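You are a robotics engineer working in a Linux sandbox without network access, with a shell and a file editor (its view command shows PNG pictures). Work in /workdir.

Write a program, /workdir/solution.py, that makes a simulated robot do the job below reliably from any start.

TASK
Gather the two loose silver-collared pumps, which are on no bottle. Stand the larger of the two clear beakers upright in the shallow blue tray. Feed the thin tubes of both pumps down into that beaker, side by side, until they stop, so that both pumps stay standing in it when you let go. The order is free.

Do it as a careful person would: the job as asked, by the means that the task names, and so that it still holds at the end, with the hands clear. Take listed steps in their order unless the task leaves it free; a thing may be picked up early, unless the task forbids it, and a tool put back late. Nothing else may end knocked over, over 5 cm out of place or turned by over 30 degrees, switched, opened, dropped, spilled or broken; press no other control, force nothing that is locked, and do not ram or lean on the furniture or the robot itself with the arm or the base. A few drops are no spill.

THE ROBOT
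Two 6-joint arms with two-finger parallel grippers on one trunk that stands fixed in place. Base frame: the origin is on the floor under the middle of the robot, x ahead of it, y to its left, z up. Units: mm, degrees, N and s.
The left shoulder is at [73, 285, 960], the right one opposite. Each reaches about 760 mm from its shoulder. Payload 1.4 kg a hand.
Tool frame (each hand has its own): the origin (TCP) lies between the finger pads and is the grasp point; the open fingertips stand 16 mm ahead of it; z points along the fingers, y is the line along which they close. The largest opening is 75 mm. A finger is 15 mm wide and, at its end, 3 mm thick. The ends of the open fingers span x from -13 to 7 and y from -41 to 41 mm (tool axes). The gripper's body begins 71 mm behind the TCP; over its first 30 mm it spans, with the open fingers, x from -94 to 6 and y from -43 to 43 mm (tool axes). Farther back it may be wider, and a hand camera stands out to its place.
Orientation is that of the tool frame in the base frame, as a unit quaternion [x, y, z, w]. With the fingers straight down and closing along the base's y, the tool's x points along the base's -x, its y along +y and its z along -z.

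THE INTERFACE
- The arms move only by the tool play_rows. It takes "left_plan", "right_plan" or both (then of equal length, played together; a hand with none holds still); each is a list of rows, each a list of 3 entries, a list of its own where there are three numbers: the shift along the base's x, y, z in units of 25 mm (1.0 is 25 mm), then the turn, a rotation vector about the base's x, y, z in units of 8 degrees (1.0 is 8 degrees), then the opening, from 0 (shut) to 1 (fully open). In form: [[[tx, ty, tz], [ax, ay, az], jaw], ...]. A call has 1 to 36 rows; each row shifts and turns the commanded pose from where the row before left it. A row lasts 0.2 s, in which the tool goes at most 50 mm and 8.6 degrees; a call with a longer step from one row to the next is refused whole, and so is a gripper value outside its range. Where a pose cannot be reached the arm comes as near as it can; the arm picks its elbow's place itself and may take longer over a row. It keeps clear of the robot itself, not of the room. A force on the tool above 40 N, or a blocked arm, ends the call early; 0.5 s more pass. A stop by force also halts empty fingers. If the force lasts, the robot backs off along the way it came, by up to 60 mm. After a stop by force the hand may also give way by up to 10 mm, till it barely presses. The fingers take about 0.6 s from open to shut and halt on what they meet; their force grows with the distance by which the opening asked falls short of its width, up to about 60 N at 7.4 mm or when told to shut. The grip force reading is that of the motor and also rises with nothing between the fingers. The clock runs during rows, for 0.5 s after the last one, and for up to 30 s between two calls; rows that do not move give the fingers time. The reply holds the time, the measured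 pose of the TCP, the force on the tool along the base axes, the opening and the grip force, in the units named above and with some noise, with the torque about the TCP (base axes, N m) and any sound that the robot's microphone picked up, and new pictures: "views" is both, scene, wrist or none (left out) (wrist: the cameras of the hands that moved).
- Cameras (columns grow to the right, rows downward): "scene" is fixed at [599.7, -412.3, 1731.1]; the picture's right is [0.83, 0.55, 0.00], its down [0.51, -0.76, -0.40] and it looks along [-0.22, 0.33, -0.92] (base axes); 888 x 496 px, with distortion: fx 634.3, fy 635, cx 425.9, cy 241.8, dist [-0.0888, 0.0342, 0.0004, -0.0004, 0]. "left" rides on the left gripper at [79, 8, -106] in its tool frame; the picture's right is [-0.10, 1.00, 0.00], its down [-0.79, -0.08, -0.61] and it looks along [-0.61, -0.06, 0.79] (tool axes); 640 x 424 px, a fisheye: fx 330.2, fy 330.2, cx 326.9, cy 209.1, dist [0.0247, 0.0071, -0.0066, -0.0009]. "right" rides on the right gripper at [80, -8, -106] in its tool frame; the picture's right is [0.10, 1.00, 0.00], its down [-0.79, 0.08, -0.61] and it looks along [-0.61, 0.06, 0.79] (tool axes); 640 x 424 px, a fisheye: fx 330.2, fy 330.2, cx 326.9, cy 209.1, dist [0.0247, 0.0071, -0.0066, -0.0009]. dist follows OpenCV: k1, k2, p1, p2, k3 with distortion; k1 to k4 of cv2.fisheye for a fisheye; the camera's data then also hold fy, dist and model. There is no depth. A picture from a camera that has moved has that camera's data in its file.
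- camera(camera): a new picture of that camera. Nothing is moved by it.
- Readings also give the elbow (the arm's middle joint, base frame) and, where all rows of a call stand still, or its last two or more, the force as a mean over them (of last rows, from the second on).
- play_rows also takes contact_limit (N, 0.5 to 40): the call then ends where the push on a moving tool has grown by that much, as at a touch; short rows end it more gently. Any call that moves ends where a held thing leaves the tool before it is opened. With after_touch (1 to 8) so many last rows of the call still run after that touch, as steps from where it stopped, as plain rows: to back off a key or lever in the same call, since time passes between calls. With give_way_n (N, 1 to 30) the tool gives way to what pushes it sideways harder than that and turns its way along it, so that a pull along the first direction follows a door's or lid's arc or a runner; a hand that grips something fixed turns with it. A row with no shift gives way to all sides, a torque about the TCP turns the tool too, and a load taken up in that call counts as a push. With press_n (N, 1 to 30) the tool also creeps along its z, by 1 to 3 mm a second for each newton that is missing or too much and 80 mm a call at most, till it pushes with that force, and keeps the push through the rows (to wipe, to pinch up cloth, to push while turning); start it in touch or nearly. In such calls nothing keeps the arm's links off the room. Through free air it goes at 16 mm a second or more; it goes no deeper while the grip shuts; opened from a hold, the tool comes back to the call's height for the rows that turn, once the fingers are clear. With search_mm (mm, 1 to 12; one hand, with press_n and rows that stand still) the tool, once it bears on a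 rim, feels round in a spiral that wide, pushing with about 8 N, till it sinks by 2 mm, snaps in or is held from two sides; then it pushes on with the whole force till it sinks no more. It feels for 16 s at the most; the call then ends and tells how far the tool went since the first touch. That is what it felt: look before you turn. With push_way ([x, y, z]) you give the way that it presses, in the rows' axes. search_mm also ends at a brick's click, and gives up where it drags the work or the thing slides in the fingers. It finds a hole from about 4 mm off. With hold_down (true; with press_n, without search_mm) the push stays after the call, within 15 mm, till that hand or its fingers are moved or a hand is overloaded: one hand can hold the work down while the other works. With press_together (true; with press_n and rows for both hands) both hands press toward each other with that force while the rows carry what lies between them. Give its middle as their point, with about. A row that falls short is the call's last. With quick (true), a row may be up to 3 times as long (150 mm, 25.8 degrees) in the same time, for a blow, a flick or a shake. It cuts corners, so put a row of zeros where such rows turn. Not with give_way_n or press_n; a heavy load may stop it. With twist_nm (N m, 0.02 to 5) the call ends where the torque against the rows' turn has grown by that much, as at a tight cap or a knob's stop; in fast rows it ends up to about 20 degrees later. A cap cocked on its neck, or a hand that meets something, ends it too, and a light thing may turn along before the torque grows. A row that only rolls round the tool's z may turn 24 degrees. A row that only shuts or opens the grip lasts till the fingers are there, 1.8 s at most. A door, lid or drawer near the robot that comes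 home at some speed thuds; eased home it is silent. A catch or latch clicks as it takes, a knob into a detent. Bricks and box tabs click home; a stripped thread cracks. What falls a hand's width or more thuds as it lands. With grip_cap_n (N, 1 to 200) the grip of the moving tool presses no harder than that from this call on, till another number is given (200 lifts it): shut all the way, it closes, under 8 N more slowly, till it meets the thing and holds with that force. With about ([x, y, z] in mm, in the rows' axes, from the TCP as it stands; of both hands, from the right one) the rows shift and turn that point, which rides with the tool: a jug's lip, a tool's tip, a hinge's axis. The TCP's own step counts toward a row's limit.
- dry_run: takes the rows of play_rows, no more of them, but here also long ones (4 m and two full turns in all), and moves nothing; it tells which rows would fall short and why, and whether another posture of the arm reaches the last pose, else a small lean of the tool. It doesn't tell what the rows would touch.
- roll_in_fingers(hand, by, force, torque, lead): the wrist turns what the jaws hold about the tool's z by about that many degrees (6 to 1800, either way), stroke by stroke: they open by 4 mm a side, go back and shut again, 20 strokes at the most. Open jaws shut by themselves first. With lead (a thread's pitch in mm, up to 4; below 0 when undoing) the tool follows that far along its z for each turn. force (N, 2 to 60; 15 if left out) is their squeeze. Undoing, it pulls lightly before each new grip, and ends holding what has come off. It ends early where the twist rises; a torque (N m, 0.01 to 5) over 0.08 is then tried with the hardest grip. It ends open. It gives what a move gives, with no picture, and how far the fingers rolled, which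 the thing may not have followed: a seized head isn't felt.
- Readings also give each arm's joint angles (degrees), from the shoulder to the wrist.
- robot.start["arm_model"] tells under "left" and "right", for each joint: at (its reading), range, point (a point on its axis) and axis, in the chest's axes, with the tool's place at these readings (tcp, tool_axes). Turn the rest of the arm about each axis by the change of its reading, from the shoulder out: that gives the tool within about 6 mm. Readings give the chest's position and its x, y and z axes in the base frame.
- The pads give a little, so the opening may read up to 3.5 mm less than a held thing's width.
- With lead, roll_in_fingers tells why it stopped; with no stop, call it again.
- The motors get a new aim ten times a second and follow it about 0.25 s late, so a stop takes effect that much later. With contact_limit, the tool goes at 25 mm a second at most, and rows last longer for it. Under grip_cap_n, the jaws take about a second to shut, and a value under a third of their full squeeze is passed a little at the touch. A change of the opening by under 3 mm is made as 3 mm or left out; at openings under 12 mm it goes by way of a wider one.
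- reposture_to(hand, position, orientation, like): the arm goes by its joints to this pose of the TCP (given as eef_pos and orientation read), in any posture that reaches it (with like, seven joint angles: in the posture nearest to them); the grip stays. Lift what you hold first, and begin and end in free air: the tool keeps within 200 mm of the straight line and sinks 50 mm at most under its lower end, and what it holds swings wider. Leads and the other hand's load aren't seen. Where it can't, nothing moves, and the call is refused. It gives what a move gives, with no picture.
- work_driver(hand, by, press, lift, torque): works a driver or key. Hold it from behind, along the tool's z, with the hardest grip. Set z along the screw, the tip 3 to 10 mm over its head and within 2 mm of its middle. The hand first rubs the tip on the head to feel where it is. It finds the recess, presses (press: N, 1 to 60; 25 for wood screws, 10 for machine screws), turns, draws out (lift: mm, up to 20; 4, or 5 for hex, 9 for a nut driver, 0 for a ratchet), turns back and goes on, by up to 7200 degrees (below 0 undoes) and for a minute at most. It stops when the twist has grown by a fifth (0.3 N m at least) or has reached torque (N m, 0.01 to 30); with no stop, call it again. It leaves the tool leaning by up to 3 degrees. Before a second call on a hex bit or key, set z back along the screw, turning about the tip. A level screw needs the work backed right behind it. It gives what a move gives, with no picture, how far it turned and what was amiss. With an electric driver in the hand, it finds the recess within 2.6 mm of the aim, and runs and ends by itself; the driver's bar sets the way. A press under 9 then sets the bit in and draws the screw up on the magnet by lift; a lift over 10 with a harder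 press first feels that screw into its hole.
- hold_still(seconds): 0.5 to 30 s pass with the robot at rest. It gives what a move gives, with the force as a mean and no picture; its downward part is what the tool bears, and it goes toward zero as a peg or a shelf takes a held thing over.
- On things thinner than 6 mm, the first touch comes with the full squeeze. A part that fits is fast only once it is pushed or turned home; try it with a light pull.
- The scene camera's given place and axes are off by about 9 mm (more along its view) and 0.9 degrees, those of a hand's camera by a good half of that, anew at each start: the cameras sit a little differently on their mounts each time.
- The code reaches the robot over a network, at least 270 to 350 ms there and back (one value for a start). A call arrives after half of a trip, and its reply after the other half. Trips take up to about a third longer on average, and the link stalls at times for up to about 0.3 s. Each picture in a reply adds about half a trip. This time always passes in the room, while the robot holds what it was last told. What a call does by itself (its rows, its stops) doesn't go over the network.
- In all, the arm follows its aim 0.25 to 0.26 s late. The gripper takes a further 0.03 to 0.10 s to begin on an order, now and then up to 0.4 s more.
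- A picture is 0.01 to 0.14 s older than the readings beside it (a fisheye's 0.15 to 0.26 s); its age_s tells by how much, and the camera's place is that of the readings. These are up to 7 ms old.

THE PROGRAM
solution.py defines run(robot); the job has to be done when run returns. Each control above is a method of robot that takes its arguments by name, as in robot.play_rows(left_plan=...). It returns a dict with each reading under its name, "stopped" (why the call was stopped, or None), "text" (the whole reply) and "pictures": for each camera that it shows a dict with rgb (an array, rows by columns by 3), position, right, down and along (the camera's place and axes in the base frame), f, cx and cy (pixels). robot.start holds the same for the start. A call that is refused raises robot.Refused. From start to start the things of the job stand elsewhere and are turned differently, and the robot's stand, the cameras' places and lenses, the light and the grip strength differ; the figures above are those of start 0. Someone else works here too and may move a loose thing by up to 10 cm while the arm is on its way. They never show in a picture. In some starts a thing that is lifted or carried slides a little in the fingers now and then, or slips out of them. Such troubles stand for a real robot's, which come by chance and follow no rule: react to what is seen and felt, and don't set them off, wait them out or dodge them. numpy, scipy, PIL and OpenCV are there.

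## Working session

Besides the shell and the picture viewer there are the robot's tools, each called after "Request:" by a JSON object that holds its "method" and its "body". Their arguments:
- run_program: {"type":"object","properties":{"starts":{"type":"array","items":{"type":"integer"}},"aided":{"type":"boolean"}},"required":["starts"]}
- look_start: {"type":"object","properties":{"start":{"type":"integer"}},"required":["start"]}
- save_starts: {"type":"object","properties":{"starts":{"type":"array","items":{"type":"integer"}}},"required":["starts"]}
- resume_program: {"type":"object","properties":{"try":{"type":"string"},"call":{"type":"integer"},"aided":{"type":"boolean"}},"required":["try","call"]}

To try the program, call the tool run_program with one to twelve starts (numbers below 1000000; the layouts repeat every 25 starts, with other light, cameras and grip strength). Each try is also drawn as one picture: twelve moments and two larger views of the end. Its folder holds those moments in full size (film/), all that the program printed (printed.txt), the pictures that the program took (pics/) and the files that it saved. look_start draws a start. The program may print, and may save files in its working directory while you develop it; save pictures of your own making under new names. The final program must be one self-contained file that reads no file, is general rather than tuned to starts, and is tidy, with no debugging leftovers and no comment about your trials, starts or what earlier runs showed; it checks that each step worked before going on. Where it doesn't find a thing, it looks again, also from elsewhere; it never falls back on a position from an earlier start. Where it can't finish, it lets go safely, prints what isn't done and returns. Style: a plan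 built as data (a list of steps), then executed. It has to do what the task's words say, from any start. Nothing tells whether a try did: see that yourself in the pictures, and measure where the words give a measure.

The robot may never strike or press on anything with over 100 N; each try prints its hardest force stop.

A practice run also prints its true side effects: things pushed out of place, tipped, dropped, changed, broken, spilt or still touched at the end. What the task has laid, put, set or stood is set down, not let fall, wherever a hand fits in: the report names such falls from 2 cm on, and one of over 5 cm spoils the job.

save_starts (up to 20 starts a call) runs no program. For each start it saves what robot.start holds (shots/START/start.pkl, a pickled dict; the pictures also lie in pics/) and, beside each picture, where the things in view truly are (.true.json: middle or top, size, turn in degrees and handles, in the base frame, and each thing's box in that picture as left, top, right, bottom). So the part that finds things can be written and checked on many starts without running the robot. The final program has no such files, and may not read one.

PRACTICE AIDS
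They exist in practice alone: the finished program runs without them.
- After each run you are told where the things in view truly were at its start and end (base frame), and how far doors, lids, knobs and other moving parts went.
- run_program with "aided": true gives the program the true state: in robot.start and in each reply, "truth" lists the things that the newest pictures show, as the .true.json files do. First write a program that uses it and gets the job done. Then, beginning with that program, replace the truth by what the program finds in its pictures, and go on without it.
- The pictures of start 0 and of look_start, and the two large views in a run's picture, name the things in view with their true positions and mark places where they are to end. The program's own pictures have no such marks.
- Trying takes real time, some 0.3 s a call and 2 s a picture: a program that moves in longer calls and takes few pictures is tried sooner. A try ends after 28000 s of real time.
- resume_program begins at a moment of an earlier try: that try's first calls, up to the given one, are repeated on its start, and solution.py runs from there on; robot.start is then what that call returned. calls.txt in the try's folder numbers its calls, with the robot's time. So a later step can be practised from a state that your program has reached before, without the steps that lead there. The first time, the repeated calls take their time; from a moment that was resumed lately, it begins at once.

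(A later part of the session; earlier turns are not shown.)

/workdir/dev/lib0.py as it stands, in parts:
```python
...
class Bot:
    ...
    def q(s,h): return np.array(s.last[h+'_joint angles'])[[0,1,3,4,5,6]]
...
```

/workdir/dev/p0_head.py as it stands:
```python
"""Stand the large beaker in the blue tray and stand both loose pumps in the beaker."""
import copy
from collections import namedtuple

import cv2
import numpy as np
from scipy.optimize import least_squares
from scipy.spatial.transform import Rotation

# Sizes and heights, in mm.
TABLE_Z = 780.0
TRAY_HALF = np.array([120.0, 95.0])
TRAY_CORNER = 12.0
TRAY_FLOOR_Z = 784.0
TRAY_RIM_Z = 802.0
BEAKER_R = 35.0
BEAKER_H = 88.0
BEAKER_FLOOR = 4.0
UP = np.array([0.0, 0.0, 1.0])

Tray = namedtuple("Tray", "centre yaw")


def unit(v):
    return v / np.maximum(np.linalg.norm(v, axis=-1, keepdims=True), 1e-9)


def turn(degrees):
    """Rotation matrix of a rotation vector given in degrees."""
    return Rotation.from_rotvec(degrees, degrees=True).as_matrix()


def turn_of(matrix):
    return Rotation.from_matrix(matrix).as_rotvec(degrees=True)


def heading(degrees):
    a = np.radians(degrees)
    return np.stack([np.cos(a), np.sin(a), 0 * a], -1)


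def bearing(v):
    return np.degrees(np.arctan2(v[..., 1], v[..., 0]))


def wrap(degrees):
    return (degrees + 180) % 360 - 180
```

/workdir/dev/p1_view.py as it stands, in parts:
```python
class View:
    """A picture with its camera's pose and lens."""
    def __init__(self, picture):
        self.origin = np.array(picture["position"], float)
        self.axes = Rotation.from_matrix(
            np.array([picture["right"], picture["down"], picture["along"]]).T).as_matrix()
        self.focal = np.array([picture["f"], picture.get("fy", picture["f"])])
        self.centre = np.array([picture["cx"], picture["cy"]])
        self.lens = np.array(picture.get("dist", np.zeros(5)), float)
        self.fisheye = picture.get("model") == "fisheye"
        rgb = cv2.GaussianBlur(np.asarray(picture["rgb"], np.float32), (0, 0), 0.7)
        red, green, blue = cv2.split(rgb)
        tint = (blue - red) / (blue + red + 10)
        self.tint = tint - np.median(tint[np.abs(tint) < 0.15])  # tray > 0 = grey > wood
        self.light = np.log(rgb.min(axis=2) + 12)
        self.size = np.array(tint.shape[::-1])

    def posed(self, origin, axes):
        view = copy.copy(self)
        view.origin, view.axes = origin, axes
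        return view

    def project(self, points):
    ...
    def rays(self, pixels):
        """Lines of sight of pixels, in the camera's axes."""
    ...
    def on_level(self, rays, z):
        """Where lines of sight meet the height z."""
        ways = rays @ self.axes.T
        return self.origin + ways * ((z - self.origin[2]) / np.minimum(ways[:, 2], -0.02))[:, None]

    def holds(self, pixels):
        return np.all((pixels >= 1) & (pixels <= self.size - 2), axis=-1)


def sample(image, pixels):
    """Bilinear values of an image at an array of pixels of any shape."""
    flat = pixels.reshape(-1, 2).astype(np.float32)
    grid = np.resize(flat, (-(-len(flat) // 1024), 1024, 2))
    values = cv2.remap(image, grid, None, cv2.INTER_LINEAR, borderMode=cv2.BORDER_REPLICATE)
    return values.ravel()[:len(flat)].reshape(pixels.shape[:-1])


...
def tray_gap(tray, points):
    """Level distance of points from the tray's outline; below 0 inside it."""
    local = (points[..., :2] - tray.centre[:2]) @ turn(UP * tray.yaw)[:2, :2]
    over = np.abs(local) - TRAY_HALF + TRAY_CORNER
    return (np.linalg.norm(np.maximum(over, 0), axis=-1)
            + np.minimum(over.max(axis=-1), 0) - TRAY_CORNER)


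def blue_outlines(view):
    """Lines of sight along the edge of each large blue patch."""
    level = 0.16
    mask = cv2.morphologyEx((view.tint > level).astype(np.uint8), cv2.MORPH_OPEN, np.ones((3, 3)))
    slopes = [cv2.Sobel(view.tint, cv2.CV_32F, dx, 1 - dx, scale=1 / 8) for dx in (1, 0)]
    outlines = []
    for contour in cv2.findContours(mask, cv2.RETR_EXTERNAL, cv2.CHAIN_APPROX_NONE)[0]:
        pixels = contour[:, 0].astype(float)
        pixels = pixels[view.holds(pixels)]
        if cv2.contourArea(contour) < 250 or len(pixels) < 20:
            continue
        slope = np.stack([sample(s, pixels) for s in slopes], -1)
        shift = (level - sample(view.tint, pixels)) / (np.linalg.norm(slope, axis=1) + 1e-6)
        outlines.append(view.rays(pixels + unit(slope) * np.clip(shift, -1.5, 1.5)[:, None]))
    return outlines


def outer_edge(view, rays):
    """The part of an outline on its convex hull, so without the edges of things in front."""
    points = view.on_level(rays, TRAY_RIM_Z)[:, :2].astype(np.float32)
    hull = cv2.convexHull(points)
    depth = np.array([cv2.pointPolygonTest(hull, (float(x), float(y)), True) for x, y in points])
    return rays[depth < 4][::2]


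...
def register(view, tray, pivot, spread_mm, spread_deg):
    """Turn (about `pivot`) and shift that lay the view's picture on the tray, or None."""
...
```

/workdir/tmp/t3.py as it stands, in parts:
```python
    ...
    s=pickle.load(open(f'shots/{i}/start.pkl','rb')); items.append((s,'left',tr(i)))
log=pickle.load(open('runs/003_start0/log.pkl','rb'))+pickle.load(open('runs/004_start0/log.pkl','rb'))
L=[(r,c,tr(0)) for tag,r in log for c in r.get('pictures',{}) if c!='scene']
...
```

View /workdir/tmp/a.png

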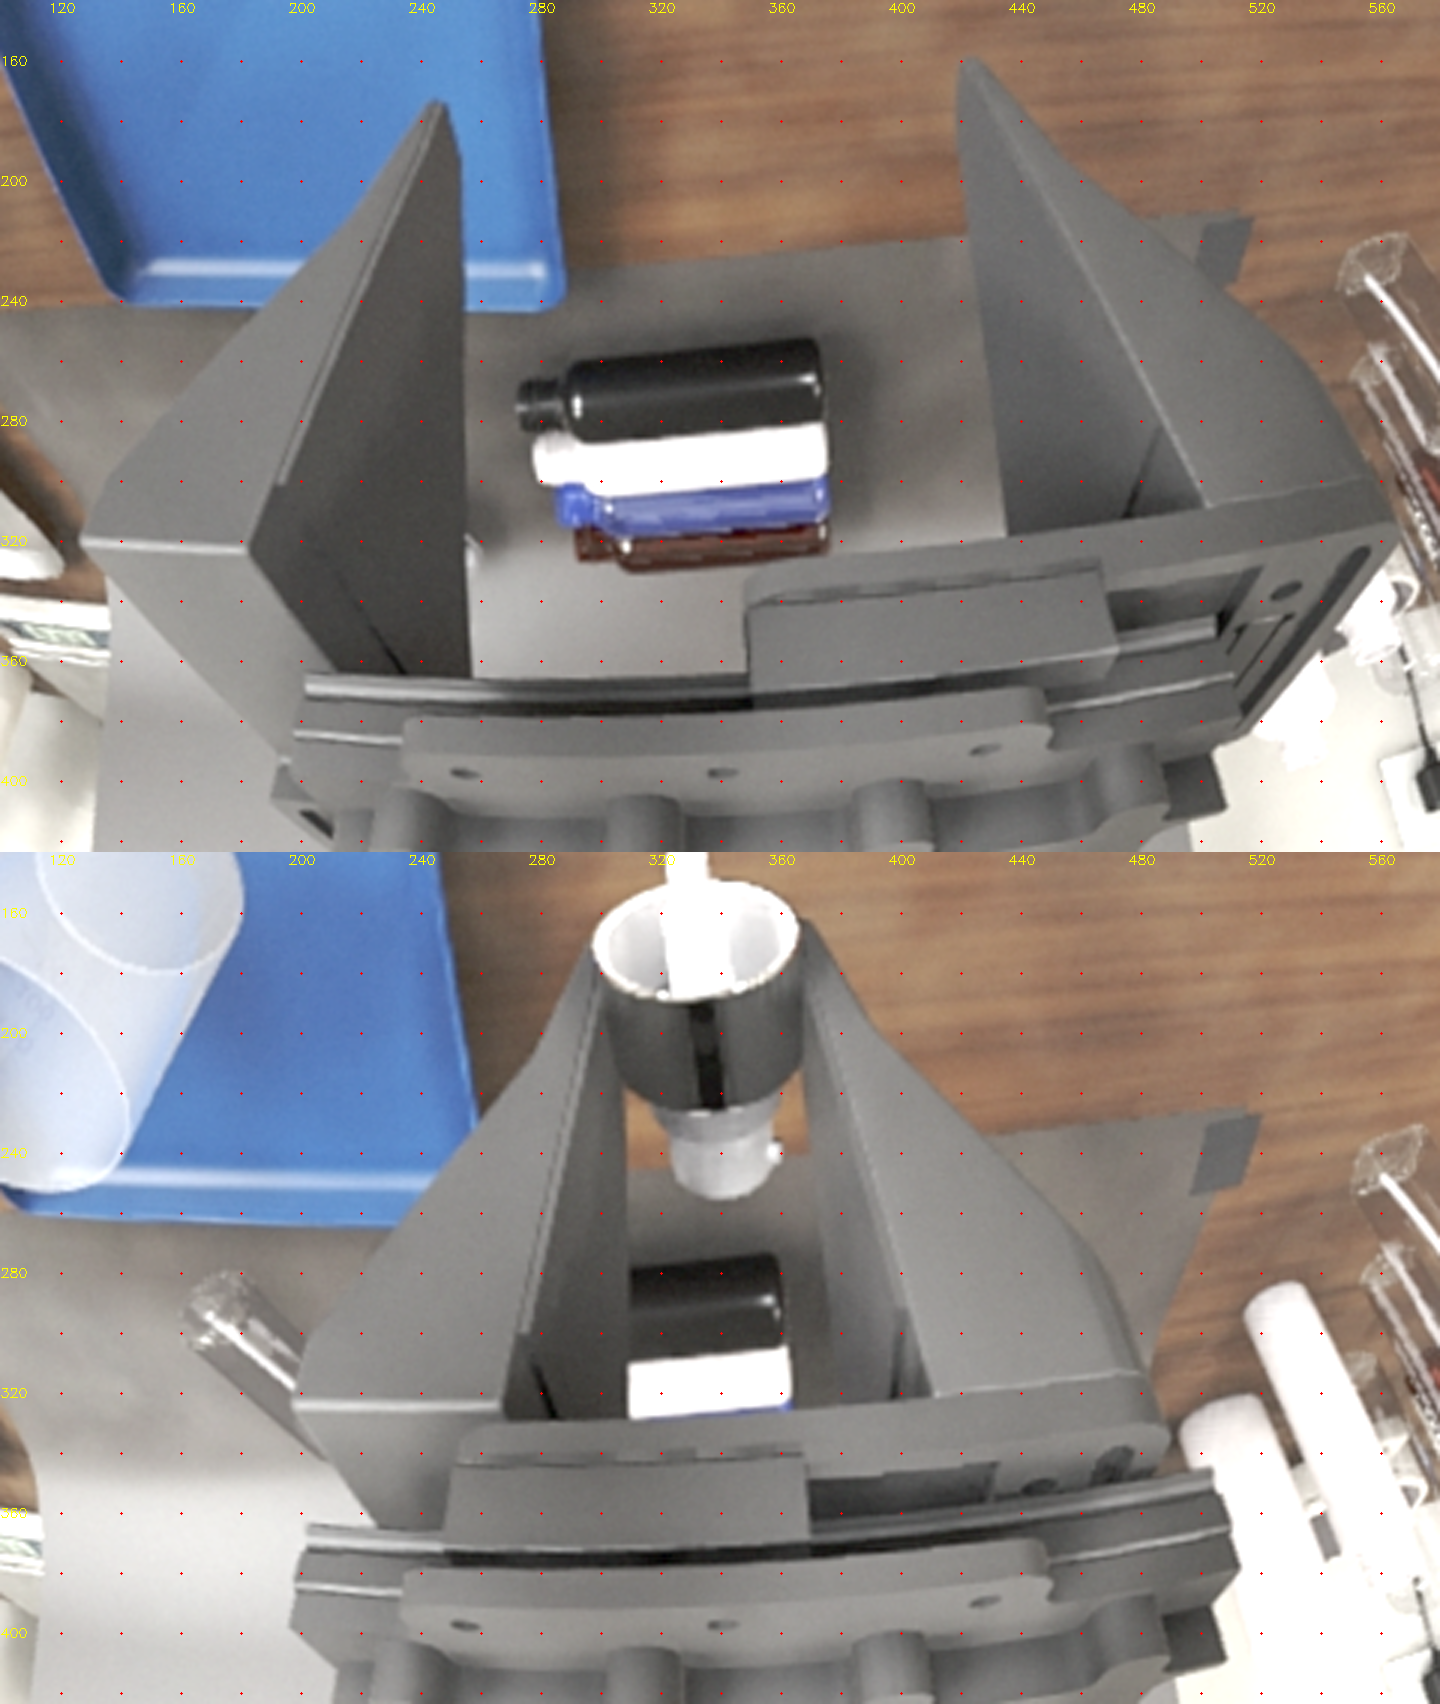

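```bash
cd /workdir; cat > tmp/t4.py <<'E'
import pickle,json,sys,time
exec(open('dev/p0_head.py').read()+open('dev/p1_view.py').read())
np.set_printoptions(precision=1,suppress=True,linewidth=200)
s=pickle.load(open('shots/0/start.pkl','rb'))
v=View(s['pictures']['left']); R=Rotation.from_quat(s['left_orientation']).as_matrix(); p=np.array(s['left_eef_pos'])
v=v.posed((v.origin-p)@R,R.T@v.axes)
for name,sg,a,b in [('apex',-1,(245.5,173.5),(298,172)),('inbase',-1,(182,323),(266,324.5)),('outbase',-1,(127,320),(197,324)),('knee',-1,(216,212),(277,207)),('padend',-1,(193,301),(273,300)),
  ('apex',1,(422.5,159),(368,162)),('inbase',1,(502,308),(411,320)),('outbase',1,(555,298),(481,313)),('knee',1,(455,196),(391,198)),('shoulder',1,(530,255),(460,270))]:
    f=lambda x: np.r_[v.project(x+[0,sg*37.5,0])-a,v.project(x+[0,sg*12.95,0])-b]
    r=least_squares(f,np.zeros(3)); print(name,sg,r.x,r.fun)
# inner edge and tip's back corner, on the inner plane y=+-37.5 (mount offset 3 mm)
for px,y in [((253.5,193),-34.5),((254,240),-34.5),((255,300),-34.5),((257,360),-34.5),((418.5,178),40.5),((425,240),40.5),((434,318),40.5)]:
    d=v.rays(px)[0]@v.axes.T; print(px,v.origin+d*(y-v.origin[1])/d[1])
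# mounts over all starts
for h in ('left','right'):
    M=[]
    for i in range(40):
        s=pickle.load(open(f'shots/{i}/start.pkl','rb')); q=s['pictures'][h]; R=Rotation.from_quat(s[h+'_orientation']).as_matrix(); p=np.array(s[h+'_eef_pos'])
        A=R.T@np.array([q['right'],q['down'],q['along']]).T
        M.append(np.r_[(q['position']-p)@R,turn_of(A),q['f'],q['cx'],q['cy']])
    M=np.array(M); print(h,M.mean(0),M.std(0),M.min(0),M.max(0),sep='\n  ')
E
python3 tmp/t4.py
```

```text
apex -1 [ 3.7  0.7 21.6] [ 0.2  1.7 -0.1 -1.7]
inbase -1 [  7.2  -1.5 -60. ] [-0.   0.1 -0.  -0.1]
outbase -1 [  6.7 -21.5 -59.8] [-0.  0.  0. -0.]
knee -1 [ 6.6 -4.5 -8.9] [-0.  -0.1  0.   0.1]
padend -1 [  6.5  -0.7 -51.6] [ 0.  -0.2  0.   0.1]
apex 1 [ 5.8  6.3 20.1] [-0.  -0.3  0.   0.3]
inbase 1 [  8.4   9.3 -61.9] [-0.  -0.1  0.   0.1]
outbase 1 [  3.9  29.8 -59.4] [ 0.2  0.9 -0.1 -0.9]
knee 1 [ 6.6 11.8 -9.4] [-0.1 -1.3  0.1  1.3]
shoulder 1 [  5.4  27.7 -43.7] [ 0.4  3.1 -0.3 -2.9]
(253.5, 193) [ -4.8 -34.5  19. ]
(254, 240) [-18.9 -34.5   1.9]
(255, 300) [-34.9 -34.5 -20. ]
(257, 360) [-49.9 -34.5 -41.9]
(418.5, 178) [ 0.5 40.5 12.7]
(425, 240) [-18.1  40.5  -6.7]
(434, 318) [-35.5  40.5 -34.5]
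left
  [  79.4    7.9 -105.8  -28.4  -31.4   91.7  330.2  326.9  209.1]
  [0.7 0.7 0.3 0.1 0.1 0.1 0.  0.  0. ]
  [  77.9    6.7 -106.2  -28.6  -31.6   91.6  330.2  326.9  209.1]
  [  81.7    9.1 -104.5  -28.3  -31.2   91.9  330.2  326.9  209.1]
right
  [  79.5   -7.7 -106.6  -30.6  -27.7   81.1  330.2  326.9  209.1]
  [0.7 0.4 0.6 0.1 0.1 0.1 0.  0.  0. ]
  [  76.5   -8.5 -107.1  -30.7  -27.8   80.9  330.2  326.9  209.1]
  [  81.7   -7.  -103.7  -30.4  -27.6   81.3  330.2  326.9  209.1]
```

```bash
cd /workdir; cat > tmp/t5.py <<'E'
import pickle,json,sys,time
exec(open('dev/p0_head.py').read()+open('dev/p1_view.py').read())
np.set_printoptions(precision=1,suppress=True,linewidth=200)
T=Tray(np.array([481,-52,784.]),174)
log=pickle.load(open('runs/003_start0/log.pkl','rb'))+pickle.load(open('runs/004_start0/log.pkl','rb'))
L=[(r,c) for tag,r in log for c in r.get('pictures',{}) if c!='scene']
# tray shape
base=tray_misfit
for corner in (12,15,17,19):
  for foot in (-1,0,1,2,4):
    TRAY_CORNER=corner
    def tray_misfit(view,rays,tray):
        rim = view.on_level(rays, TRAY_RIM_Z - 0.5)
        gap = np.minimum(tray_gap(tray, rim), tray_gap(tray, view.on_level(rays, TABLE_Z + 1)) + foot)
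        return gap * view.focal[0] / np.linalg.norm(rim - view.origin, axis=1)
    o=[register(View(r['pictures'][c]),T,np.array(r[c+'_eef_pos']),15.,3.) for r,c in L[2:10]]
    print(corner,foot,np.mean([np.minimum(np.abs(x[1]),1.5).mean() for x in o]).round(3),end=' | ')
  print()
TRAY_CORNER=17;foot=1
ims=[]
for k,x0,sg,y0 in ((2,483,-1,110),(3,483,-1,110),(5,387,1,-200),(6,387,1,-200)):
    r,c=L[k]; m=register(View(r['pictures'][c]),T,np.array(r[c+'_eef_pos']),15.,3.)[3]
    S,U=np.meshgrid(np.arange(-10,160,.125),np.arange(-20,20,.125))
    P=np.stack([x0+sg*S,y0+sg*U,0*S+793],-1); px=m.project(P).astype(np.float32)
    im=cv2.remap(r['pictures'][c]['rgb'][:,:,::-1].copy(),px,None,cv2.INTER_CUBIC)
    for s_ in range(0,160,10):
        for u in (-10,0,10): cv2.circle(im,((s_+10)*8,(u+20)*8),2,(0,0,255),-1)
        cv2.putText(im,str(s_),((s_+10)*8-10,15),0,.5,(0,255,255),1)
    print(m.origin); ims.append(im)
cv2.imwrite('tmp/a.png',np.vstack(ims))
E
python3 tmp/t5.py
```

```text
12 -1 0.453 | 12 0 0.447 | 12 1 0.431 | 12 2 0.413 | 12 4 0.366 | 
15 -1 0.46 | 15 0 0.447 | 15 1 0.434 | 15 2 0.418 | 15 4 0.369 | 
17 -1 0.488 | 17 0 0.47 | 17 1 0.45 | 17 2 0.431 | 17 4 0.397 | 
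19 -1 0.515 | 19 0 0.498 | 19 1 0.478 | 19 2 0.469 | 19 4 0.435 | 
[ 351.3   99.5 1051.7]
[352.4  99.2 979.7]
[ 331.8 -217.5 1045.8]
[ 335.5 -213.9  936.2]
```

View /workdir/tmp/a.png

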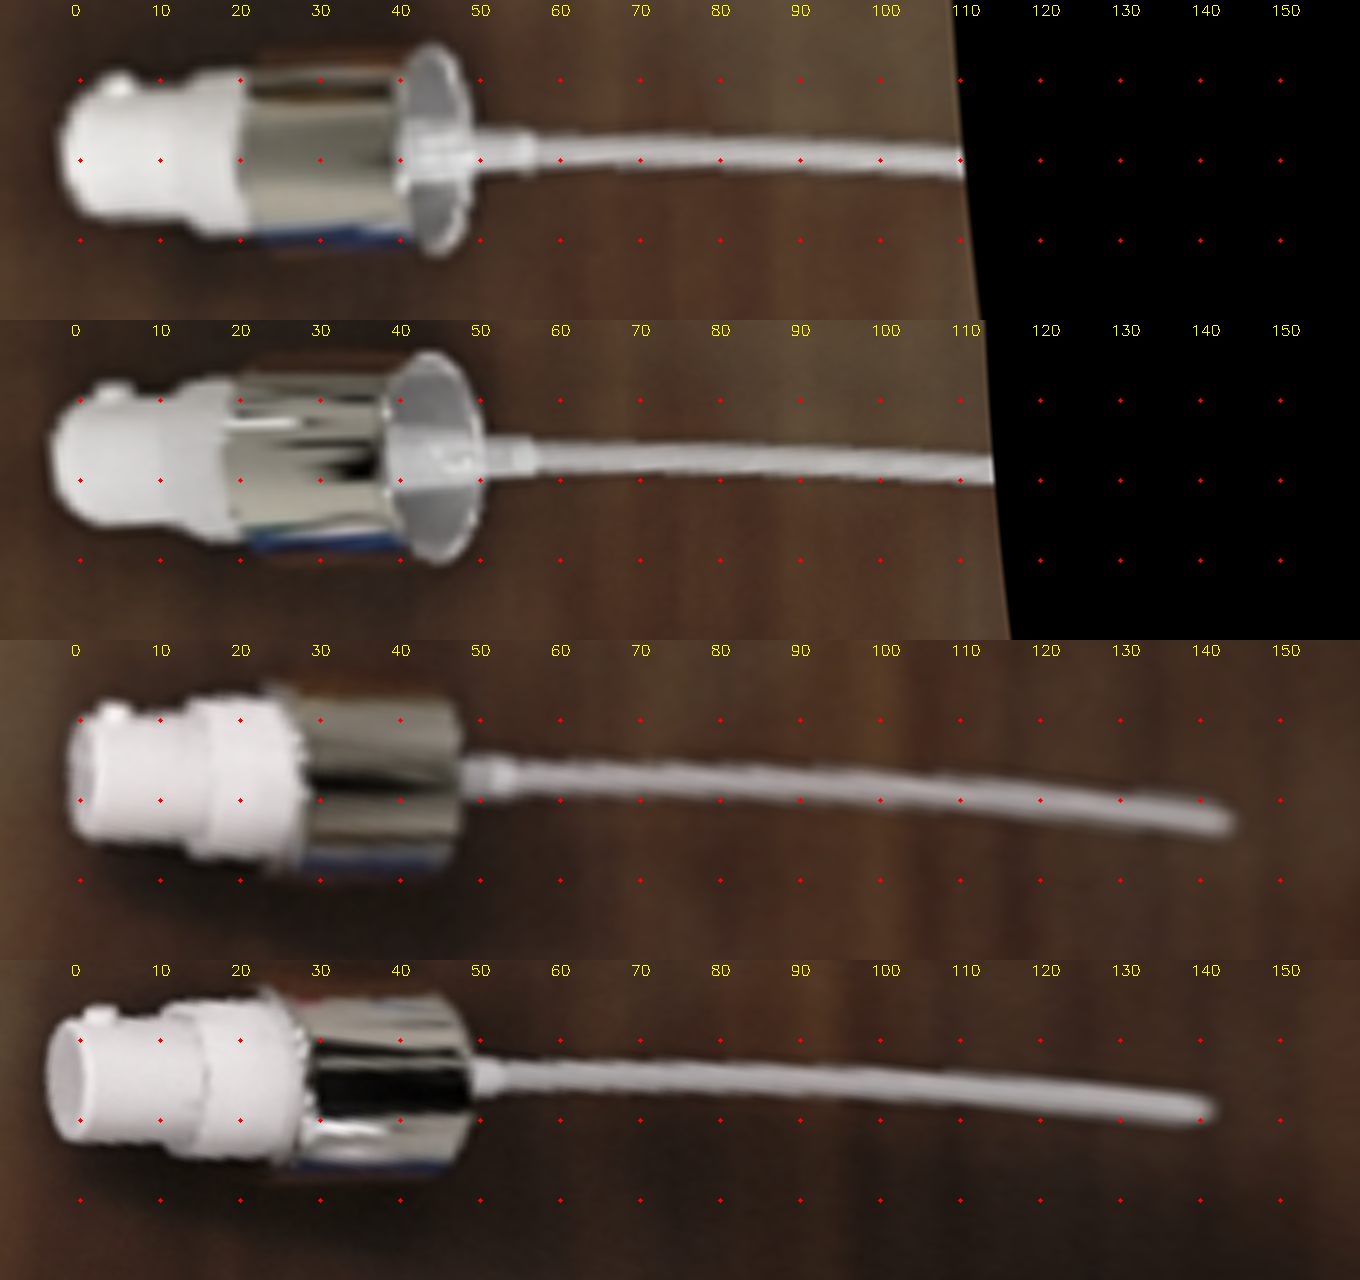

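```bash
cd /workdir
cat > tmp/t6.py <<'E'
import pickle,json,sys,time
exec(open('dev/p0_head.py').read()+open('dev/p1_view.py').read())
np.set_printoptions(precision=1,suppress=True,linewidth=200)
T=Tray(np.array([481,-52,784.]),174)
log=pickle.load(open('runs/003_start0/log.pkl','rb'))+pickle.load(open('runs/004_start0/log.pkl','rb'))
L=[(r,c) for tag,r in log for c in r.get('pictures',{}) if c!='scene']
V=[(View(r['pictures'][c]),np.array(r[c+'_eef_pos'])) for r,c in L[2:11]+L[19:22]]
for corner in (12,14,16):
 for grow in (-.5,0,.5,1):
  print(corner,grow,end=': ')
  for foot in (4,5,6,7,9):
    TRAY_CORNER=corner
    def tray_misfit(view,rays,tray):
        rim = view.on_level(rays, TRAY_RIM_Z - 0.5)
        gap = np.minimum(tray_gap(tray, rim), tray_gap(tray, view.on_level(rays, TABLE_Z + 1)) + foot)-grow
        return gap * view.focal[0] / np.linalg.norm(rim - view.origin, axis=1)
    o=[register(v,T,p,15.,3.) for v,p in V]
    print(foot,np.mean([np.minimum(np.abs(x[1]),1.5).mean() for x in o]).round(3),end=' | ')
  print()
E
python3 tmp/t6.py
```

```text
12 -0.5: 4 0.391 | 5 0.381 | 6 0.369 | 7 0.359 | 9 0.355 | 
12 0: 4 0.391 | 5 0.38 | 6 0.368 | 7 0.358 | 9 0.351 | 
12 0.5: 4 0.393 | 5 0.38 | 6 0.369 | 7 0.359 | 9 0.347 | 
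12 1: 4 0.394 | 5 0.38 | 6 0.37 | 7 0.36 | 9 0.346 | 
14 -0.5: 4 0.386 | 5 0.372 | 6 0.364 | 7 0.358 | 9 0.35 | 
14 0: 4 0.389 | 5 0.375 | 6 0.367 | 7 0.362 | 9 0.343 | 
14 0.5: 4 0.393 | 5 0.38 | 6 0.373 | 7 0.368 | 9 0.347 | 
14 1: 4 0.399 | 5 0.386 | 6 0.38 | 7 0.375 | 9 0.353 | 
16 -0.5: 4 0.397 | 5 0.388 | 6 0.384 | 7 0.379 | 9 0.371 | 
16 0: 4 0.404 | 5 0.396 | 6 0.392 | 7 0.387 | 9 0.368 | 
16 0.5: 4 0.413 | 5 0.406 | 6 0.401 | 7 0.395 | 9 0.377 | 
16 1: 4 0.423 | 5 0.415 | 6 0.409 | 7 0.404 | 9 0.386 | 
```

```bash
cd /workdir; python3 - <<'E'
import re
s=open('dev/p1_view.py').read()
s=s.replace('''        self.light =''','''        self.blue = self.tint * (blue + red + 10)
        self.light =''')
a=s.index('def blue_outlines'); b=s.index('def outer_edge')
s=s[:a]+'''def blue_outlines(view):
    """Lines of sight along the edge of each large blue patch."""
    patches = cv2.morphologyEx((view.tint > 0.16).astype(np.uint8), cv2.MORPH_OPEN, np.ones((3, 3)))
    if patches.sum() < 500:
        return []
    level = LEVEL * np.median(view.blue[patches > 0])
    mask = cv2.dilate(patches, np.ones((5, 5))) * (view.blue > level)
    slopes = [cv2.Sobel(view.blue, cv2.CV_32F, dx, 1 - dx, scale=1 / 8) for dx in (1, 0)]
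    outlines = []
    for contour in cv2.findContours(mask, cv2.RETR_EXTERNAL, cv2.CHAIN_APPROX_NONE)[0]:
        pixels = contour[:, 0].astype(float)
        pixels = pixels[view.holds(pixels)]
        if cv2.contourArea(contour) < 250 or len(pixels) < 20:
            continue
        slope = np.stack([sample(s, pixels) for s in slopes], -1)
        shift = (level - sample(view.blue, pixels)) / (np.linalg.norm(slope, axis=1) + 1e-6)
        outlines.append(view.rays(pixels + unit(slope) * np.clip(shift, -1.5, 1.5)[:, None]))
    return outlines


'''+s[b:]
open('dev/p1_view.py','w').write(s)
E
cat > tmp/t6.py <<'E'
import pickle,json,sys,time
exec(open('dev/p0_head.py').read()+open('dev/p1_view.py').read())
np.set_printoptions(precision=1,suppress=True,linewidth=200)
T=Tray(np.array([481,-52,784.]),174)
log=pickle.load(open('runs/003_start0/log.pkl','rb'))+pickle.load(open('runs/004_start0/log.pkl','rb'))
L=[(r,c) for tag,r in log for c in r.get('pictures',{}) if c!='scene']
V=[(View(r['pictures'][c]),np.array(r[c+'_eef_pos'])) for r,c in L[2:11]+L[19:22]]
for LEVEL in (.3,.45,.6):
 for corner in (12,14,16):
  print(LEVEL,corner,end=': ')
  for foot in (4,7,10,100):
    TRAY_CORNER=corner
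    def tray_misfit(view,rays,tray):
        rim = view.on_level(rays, TRAY_RIM_Z - 0.5)
        gap = np.minimum(tray_gap(tray, rim), tray_gap(tray, view.on_level(rays, TABLE_Z + 1)) + foot)
        return gap * view.focal[0] / np.linalg.norm(rim - view.origin, axis=1)
    o=[register(v,T,p,15.,3.) for v,p in V]
    print(foot,np.mean([np.minimum(np.abs(x[1]),1.5).mean() for x in o]).round(3),end=' | ')
  print()
  if corner==14 and LEVEL==.45:
    for x,(v,p) in zip(o,V): print('   ',p,x[0],np.median(np.abs(x[1])).round(2),(np.abs(x[1])<1).mean().round(2))
E
python3 tmp/t6.py
```

```text
0.3 12: 4 0.44 | 7 0.405 | 10 0.376 | 100 0.365 | 
0.3 14: 4 0.448 | 7 0.411 | 10 0.382 | 100 0.366 | 
0.3 16: 4 0.469 | 7 0.441 | 10 0.415 | 100 0.392 | 
0.45 12: 4 0.578 | 7 0.573 | 10 0.524 | 100 0.522 | 
0.45 14: 4 0.589 | 7 0.547 | 10 0.529 | 100 0.49 | 
    [434.1  96.4 948.9] [ 0.5 -7.5  7.8  0.3 -1.5 -0.5] 0.3 0.61
    [436.2  95.2 876.4] [ 2.9 -8.   7.1  0.4 -1.  -0.6] 0.19 0.69
    [436.7  95.  838.8] [ 1.6 -7.1  8.2  0.3 -1.  -0.7] 0.41 0.6
    [ 410.6 -200.2  944. ] [ 2.6 -0.7  0.2 -3.4 -1.1  2.4] 0.16 0.97
    [ 416.6 -200.5  833.1] [ 3.1  1.5  2.7 -3.7 -0.5  2.5] 0.35 0.73
    [ 470.4 -286.1  974.9] [ 3.1  3.4 -1.9 -3.1  0.2  2.1] 0.16 0.83
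    [ 503.4 -285.4  909. ] [ 3.5  4.1  1.1 -3.3  0.7  2.2] 0.14 0.99
    [ 423.  -286.1  921.5] [ 0.2  2.2 -0.2 -3.4  0.   1.5] 0.28 0.83
    [ 556.  -282.8  923.5] [ 0.5  6.1 -3.7 -3.1  1.1  2.3] 0.13 1.0
    [452.3 110.5 797.2] [ 1.4 -5.9  5.   0.2 -1.  -0.9] 0.34 0.7
    [452.2 110.1 797. ] [ 1.4 -6.1  4.9  0.2 -1.1 -0.9] 0.33 0.7
    [452.2 111.9 912.1] [ 0.7 -7.5  5.7  0.4 -1.4 -0.7] 0.19 0.7
0.45 16: 4 0.587 | 7 0.568 | 10 0.554 | 100 0.52 | 
0.6 12: 4 0.691 | 7 0.657 | 10 0.638 | 100 0.633 | 
0.6 14: 4 0.698 | 7 0.647 | 10 0.633 | 100 0.594 | 
0.6 16: 4 0.684 | 7 0.675 | 10 0.668 | 100 0.638 | 
```

```bash
cd /workdir; cat > dev/p1_view.py <<'E'
# ---------------------------------------------------------------- pictures

class View:
    """A picture with its camera's pose and lens."""

    def __init__(self, picture):
        self.origin = np.array(picture["position"], float)
        self.axes = Rotation.from_matrix(
            np.array([picture["right"], picture["down"], picture["along"]]).T).as_matrix()
        self.focal = np.array([picture["f"], picture.get("fy", picture["f"])])
        self.centre = np.array([picture["cx"], picture["cy"]])
        self.lens = np.array(picture.get("dist", np.zeros(5)), float)
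        self.fisheye = picture.get("model") == "fisheye"
        rgb = cv2.GaussianBlur(np.asarray(picture["rgb"], np.float32), (0, 0), 0.7)
        red, _, blue = cv2.split(rgb)
        tint = (blue - red) / (blue + red + 10)
        self.tint = tint - np.median(tint[np.abs(tint) < 0.15])  # tray > grey = 0 > wood
        self.blue = self.tint * (blue + red + 10)
        self.light = np.log(rgb.min(axis=2) + 12)
        self.size = np.array(tint.shape[::-1])
        self.open = np.ones_like(tint)  # 0 where the hand hides the room

    def posed(self, origin, axes):
        view = copy.copy(self)
        view.origin, view.axes = origin, axes
        return view

    def project(self, points):
        x, y, z = np.moveaxis((points - self.origin) @ self.axes, -1, 0)
        k = self.lens
        if self.fisheye:
            r = np.hypot(x, y) + 1e-9
            t = np.minimum(np.arctan2(r, z), 1.4)
            gain = t * np.polyval([k[3], k[2], k[1], k[0], 1], t * t) / r
            u, v = x * gain, y * gain
        else:
            x, y = x / z, y / z
            r2 = x * x + y * y
            gain = np.polyval([k[4], k[1], k[0], 1], r2)
            u = x * gain + 2 * k[2] * x * y + k[3] * (r2 + 2 * x * x)
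            v = y * gain + 2 * k[3] * x * y + k[2] * (r2 + 2 * y * y)
        return np.stack([u, v], -1) * self.focal + self.centre

    def rays(self, pixels):
        """Lines of sight of pixels, in the camera's axes."""
        flat = (np.asarray(pixels, float).reshape(-1, 2) - self.centre) / self.focal
        k = self.lens
        if not self.fisheye:
            flat = cv2.undistortPoints(flat[:, None], np.eye(3), k)[:, 0]
            return unit(np.c_[flat, np.ones(len(flat))])
        t = r = np.linalg.norm(flat, axis=1) + 1e-9
        for _ in range(6):
            t = r / np.polyval([k[3], k[2], k[1], k[0], 1], t * t)
        return np.c_[flat * (np.sin(t) / r)[:, None], np.cos(t)]

    def on_level(self, rays, z):
        """Where lines of sight meet the height z."""
        ways = rays @ self.axes.T
        return self.origin + ways * ((z - self.origin[2]) / np.minimum(ways[:, 2], -0.02))[:, None]

    def shows(self, pixels):
        """Whether pixels lie in the picture and beside the hand."""
        inside = np.all((pixels >= 1) & (pixels <= self.size - 2), axis=-1)
        return inside & (sample(self.open, pixels) > 0.5)

    def across(self, points, along):
        """Pixels of points on a line, and the unit steps across that line in the picture."""
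        pixels = self.project(points)
        way = unit(self.project(points + along) - pixels)
        return pixels, way[..., ::-1] * [1, -1]


def sample(image, pixels):
    """Bilinear values of an image at an array of pixels of any shape."""
    flat = pixels.reshape(-1, 2).astype(np.float32)
    grid = np.resize(flat, (-(-len(flat) // 1024), 1024, 2))
    values = cv2.remap(image, grid, None, cv2.INTER_LINEAR, borderMode=cv2.BORDER_REPLICATE)
    return values.ravel()[:len(flat)].reshape(pixels.shape[:-1])


def robust_fit(misfit, spread, scales):
    """Parameters, about 0 within `spread`, that null most of `misfit`."""
    x = np.zeros(len(spread))
    for scale in np.repeat(scales, 3):
        weight = 0.3 / max(scale, 1) / (1 + (misfit(x) / scale) ** 2)
        x = least_squares(lambda v: np.r_[misfit(v) * weight, v / spread], x,
                          x_scale=spread, max_nfev=4).x
    return x


def search(score, spread, first=4000, rounds=7):
    """Parameters, about 0 within `spread`, with the best score, and that score."""
    rng = np.random.default_rng(0)
    spread = np.array(spread, float)
    step = spread * 1.5 / first ** (1 / len(spread))
    tries = rng.uniform(-1, 1, (first, len(spread))) * spread
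    for shrink in 0.7 ** np.arange(rounds + 1):
        values = np.concatenate([score(part) for part in np.array_split(tries, len(tries) // 500)])
        best = tries[np.argsort(-values)[:int(8 + 50 * shrink)]]
        nearby = best[np.arange(700) % len(best)] + rng.normal(size=(700, len(spread))) * step * shrink
        tries = np.vstack([best, nearby])
    return best[0], values.max()


# ---------------------------------------------------------------- the tray

def tray_gap(tray, points):
    """Level distance of points from the tray's outline; below 0 inside it."""
    local = (points[..., :2] - tray.centre[:2]) @ turn(UP * tray.yaw)[:2, :2]
    over = np.abs(local) - TRAY_HALF + TRAY_CORNER
    return (np.linalg.norm(np.maximum(over, 0), axis=-1)
            + np.minimum(over.max(axis=-1), 0) - TRAY_CORNER)


def tray_misfit(view, rays, tray):
    """How many pixels each line of sight passes outside the tray's rim."""
    rim = view.on_level(rays, TRAY_RIM_Z)
    return tray_gap(tray, rim) * view.focal[0] / np.linalg.norm(rim - view.origin, axis=1)


def blue_outlines(view):
    """Lines of sight along the edge of each large blue patch."""
    mask = cv2.morphologyEx((view.tint > 0.17).astype(np.uint8), cv2.MORPH_OPEN, np.ones((3, 3)))
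    contours = cv2.findContours(mask, cv2.RETR_EXTERNAL, cv2.CHAIN_APPROX_NONE)[0]
    edges = [c[view.shows(c[:, 0]), 0] for c in contours if cv2.contourArea(c) > 250]
    return [view.rays(edge[::2]) for edge in edges if len(edge) > 20]


def rim_edge(view, tray):
    """Lines of sight where the blue ends most sharply near the tray's expected rim."""
    corners = np.array([[1, 1, 0], [-1, 1, 0], [-1, -1, 0], [1, -1, 0]]) * [*TRAY_HALF, 0]
    corners = corners @ turn(UP * tray.yaw).T + [*tray.centre[:2], TRAY_RIM_Z]
    sides = np.roll(corners, -1, axis=0) - corners
    points = corners + np.linspace(0.08, 0.92, 50)[:, None, None] * sides
    pixels, inward = view.across(points, unit(sides))
    steps = np.arange(-6, 6.1, 0.25)
    line = pixels[..., None, :] + inward[..., None, :] * steps[:, None]
    rise = sample(view.blue, line + inward[..., None, :]) - sample(view.blue, line - inward[..., None, :])
    edge = pixels + inward * steps[rise.argmax(axis=-1)][..., None]
    good = ((rise.max(axis=-1) > 10) & (sample(view.tint, edge + 2 * inward) > 0.15)
            & view.shows(edge - 3 * inward) & view.shows(edge + 3 * inward))
    return view.rays(edge[good]) if good.any() else np.zeros((0, 3))


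def find_tray(view):
    """The tray, from a view that shows most of it, or None."""
    for rays in sorted(blue_outlines(view), key=len, reverse=True):
        rim = view.on_level(rays, TRAY_RIM_Z)[:, :2].astype(np.float32)
        (x, y), sides, yaw = cv2.minAreaRect(rim)
        if np.abs(np.sort(sides)[::-1] - 2 * TRAY_HALF).max() > 25:
            continue
        yaw += 90 * (sides[1] > sides[0])

        def tray(v):
            return Tray(np.array([x + v[0], y + v[1], TRAY_FLOOR_Z]), yaw + v[2])

        edge = rim_edge(view, tray(np.zeros(3)))
        return tray(robust_fit(lambda v: tray_misfit(view, edge, tray(v)), np.full(3, 10.0), (4, 2)))
    return None


def register(view, tray, pivot, spread):
    """The shift and the turn about `pivot` that lay the view's picture on the tray, or None."""
    def moved(v):
        spin = turn(v[3:])
        return view.posed(pivot + v[:3] + spin @ (view.origin - pivot), spin @ view.axes)

    near = [rays for rays in blue_outlines(view)
            if np.median(tray_gap(tray, view.on_level(rays, TRAY_RIM_Z))) < 45]
    if not near:
        return None
    outline = np.vstack(near)
    fix = robust_fit(lambda v: tray_misfit(moved(v), outline, tray), spread, (24, 10, 4))
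    for _ in range(2):
        edge = rim_edge(moved(fix), tray)
        if len(edge) < 30:
            return None
        fix = robust_fit(lambda v: tray_misfit(moved(v), edge, tray), spread, (24, 4, 1))
    left = tray_misfit(moved(fix), edge, tray)
    DBG.append((left, edge, moved(fix)))
    return fix if np.mean(np.abs(left) < 1.2) > 0.75 else None


E
cat > tmp/t6.py <<'E'
import pickle,json,sys,time
DBG=[]
exec(open('dev/p0_head.py').read()+open('dev/p1_view.py').read())
np.set_printoptions(precision=1,suppress=True,linewidth=200)
T=Tray(np.array([481,-52,784.]),174)
log=pickle.load(open('runs/003_start0/log.pkl','rb'))+pickle.load(open('runs/004_start0/log.pkl','rb'))
L=[(r,c) for tag,r in log for c in r.get('pictures',{}) if c!='scene']
V=[(View(r['pictures'][c]),np.array(r[c+'_eef_pos'])) for r,c in L[2:11]+L[13:22]]
S=np.repeat([15.,3],3)
for TRAY_RIM_Z,g in ((802,0),(801,0),(801,-.5)):
  TRAY_HALF=np.array([120+g,95+g])
  for v,p in V:
    f=register(v,T,p,S); l=DBG[-1][0]; print(p,f,len(l),np.median(np.abs(l)).round(2),(np.abs(l)<1).mean().round(2))
  break
ims=[]
for k,x0,sg,y0 in ((2,483,-1,110),(3,483,-1,110),(5,387,1,-200),(6,387,1,-200)):
    r,c=L[k]; register(View(r['pictures'][c]),T,np.array(r[c+'_eef_pos']),S); m=DBG[-1][2]
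    S_,U=np.meshgrid(np.arange(-10,160,.2),np.arange(-20,20,.2))
    P=np.stack([x0+sg*S_,y0+sg*U,0*S_+793],-1); px=m.project(P).astype(np.float32)
    im=cv2.remap(r['pictures'][c]['rgb'][:,:,::-1].copy(),px,None,cv2.INTER_CUBIC)
    for s_ in range(0,160,10):
        for u in (-10,0,10): cv2.circle(im,((s_+10)*5,(u+20)*5),1,(0,0,255),-1)
    ims.append(im)
cv2.imwrite('tmp/a.png',np.vstack(ims))
E
python3 tmp/t6.py
```

```text
[434.1  96.4 948.9] [  0.7 -10.    2.3   0.7  -2.8  -0.4] 178 0.21 0.98
[436.2  95.2 876.4] [ 1.1 -9.3  1.4  0.5 -2.8 -0.4] 165 0.11 0.99
[436.7  95.  838.8] [ 1.  -9.   2.8  0.6 -2.9 -0.3] 140 0.14 0.99
[ 410.6 -200.2  944. ] [ 2.9  0.1  1.7 -3.7 -1.   2.4] 165 0.03 1.0
[ 416.6 -200.5  833.1] [ 3.1  1.2  1.8 -3.5 -0.8  2.6] 122 0.19 0.94
[ 470.4 -286.1  974.9] [-0.7  3.2  2.8 -3.8 -0.1  1.8] 141 0.24 0.99
[ 503.4 -285.4  909. ] [ 3.5  4.5 -0.  -3.3  0.2  2.1] 104 0.17 1.0
[ 423.  -286.1  921.5] [-0.7  1.6  0.2 -3.6 -0.2  1.4] 132 0.21 0.96
[ 556.  -282.8  923.5] [-1.4  0.3 -0.8 -2.1  1.1  2.7] 84 0.23 0.93
[ 502.9 -317.9  864.3] [-2.6  3.7  6.1 -1.4  1.4  3. ] 87 0.34 0.89
[ 502.2 -317.1  861.7] [-3.   4.8  5.8 -1.4  1.3  3. ] 87 0.34 0.86
[ 498.5 -316.7  899.6] None 104 0.27 0.74
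[479.1 -84.4 911.2] [ 5.8 -7.2 -1.  -1.9 -1.3  1.9] 84 0.21 0.99
[481.4 -85.3 882.7] [ 5.1 -6.  -1.7 -1.5 -1.3  2.1] 87 0.23 0.86
[481.7 -85.7 882.8] [ 4.5 -5.1 -1.3 -1.9 -1.3  2.2] 104 0.25 0.84
[452.3 110.5 797.2] [ 1.3 -6.3  4.8  0.4 -1.4 -0.7] 73 0.38 0.97
[452.2 110.1 797. ] [ 1.7 -6.2  5.   0.3 -1.3 -0.9] 86 0.18 0.86
[452.2 111.9 912.1] [ 0.3 -9.6  1.5  0.8 -2.8 -0.5] 162 0.18 0.98
```

View /workdir/tmp/a.png

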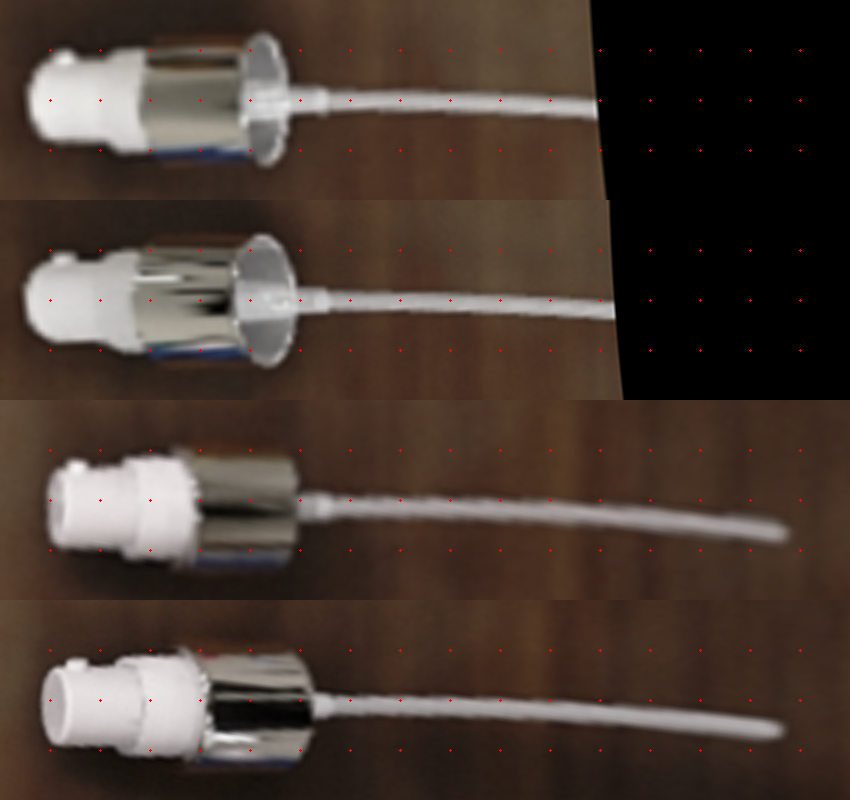

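```bash
cd /workdir; cat > tmp/t7.py <<'E'
import pickle,json,sys,time
DBG=[]
exec(open('dev/p0_head.py').read()+open('dev/p1_view.py').read())
np.set_printoptions(precision=1,suppress=True,linewidth=200)
OUT=np.array([[6.5,3,16],[6.5,8,-12],[6.5,20,-44]],float)
INN=np.array([[6.5,0,16],[-4,0,16],[-30,0,-20]],float)
def model(w):
    P=[];A=[];S=[]
    for sg in (-1,1):
        for line,o,ns in ((OUT,1,(10,8)),(INN,-1,(4,10))):
            for a,b,n in zip(line,line[1:],ns):
                for t in np.linspace(.1,.9,n):
                    P.append((a+t*(b-a)+[0,w/2,0])*[1,sg,1]);A.append(unit(b-a)*[1,sg,1]*o*sg)
        P.append(np.array([6.5,sg*(w/2+1.5),16]));A.append(np.array([0,1.,0]))
        P.append(P[-1]);A.append(A[-1]);P.append(P[-1]);A.append(A[-1])
    return np.array(P),np.array(A)
def toolview(s,h):
    v=View(s['pictures'][h]); R=Rotation.from_quat(s[h+'_orientation']).as_matrix(); p=np.array(s[h+'_eef_pos'])
    return v.posed((v.origin-p)@R,R.T@v.axes)
def resp(v,px,n):
    a,b=px+1.5*n,px-1.5*n
    return np.hypot(sample(v.light,a)-sample(v.light,b),2*(sample(v.tint,a)-sample(v.tint,b)))
P,A=model(75)
prof=[];ims=[];X={'left':[],'right':[]}
for i in range(40):
    s=pickle.load(open(f'shots/{i}/start.pkl','rb'))
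    for h in ('left','right'):
        v=toolview(s,h); t0=time.time()
        def score(x):
            px,n=v.across(P-x[:,None],A)
            return np.sqrt(np.minimum(resp(v,px,n),.5)).mean(1)
        x,sc=search(score,[11,11,11],12000); X[h].append(np.r_[x,sc*100])
        px,n=v.across(P-x,A)
        st=np.arange(-4,4.1,.25); r=resp(v,px[:,None]+n[:,None]*st[:,None],n[:,None]); prof.append(r/r.max(1,keepdims=True))
        im=cv2.resize(s['pictures'][h]['rgb'][:,:,::-1],None,fx=1,fy=1).copy(); im=(255*(im/255.)**.6).astype(np.uint8)
        for q in px: cv2.circle(im,tuple(np.round(q).astype(int)),0,(0,255,0),-1)
        ims.append(im[125:275,170:490])
for h in X: x=np.array(X[h]); print(h,x.mean(0),x.std(0),x.min(0),x.max(0),time.time()-t0)
print(st[np.mean(prof,0).argmax(1)].reshape(2,-1))
o=np.argsort(np.array([X['left'],X['right']]).transpose(1,0,2).reshape(-1,4)[:,3])
ims=[ims[k] for k in o[:20]]
cv2.imwrite('tmp/a.png',np.vstack([np.hstack(ims[k:k+5]) for k in range(0,20,5)]))
E
python3 tmp/t7.py
```

```text
left [-0.3 -0.4  1.4 65.5] [4.6 2.7 5.2 2.7] [-11.   -6.9  -8.   55.9] [12.8  6.8 14.1 70. ] 0.12698745727539062
right [ 1.   0.8 -1.4 59.8] [5.1 3.5 5.4 2.9] [-11.9  -6.7 -11.7  52.7] [11.6  8.   9.6 64.8] 0.1273791790008545
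[[-0.2 -0.5 -0.5 -0.5 -0.5 -0.5 -0.5 -0.8 -0.8 -0.8 -0.5 -0.2  0.   0.2  0.5  0.8  1.   1.2 -1.2 -0.5 -0.8 -0.8 -0.2  0.   0.2  0.5  0.8  0.5  0.5  0.2  0.2  0.2 -1.  -1.  -1. ]
 [-0.5 -0.2 -0.2 -0.2 -0.5 -0.5 -0.5 -0.5 -0.5 -0.5  0.   0.2  0.5  0.8  1.   1.5  1.8  2.  -0.8 -0.5 -0.2 -0.2  0.2  0.5  0.8  1.   1.   0.8  0.8  0.5  0.5  0.2 -0.8 -0.8 -0.8]]
```

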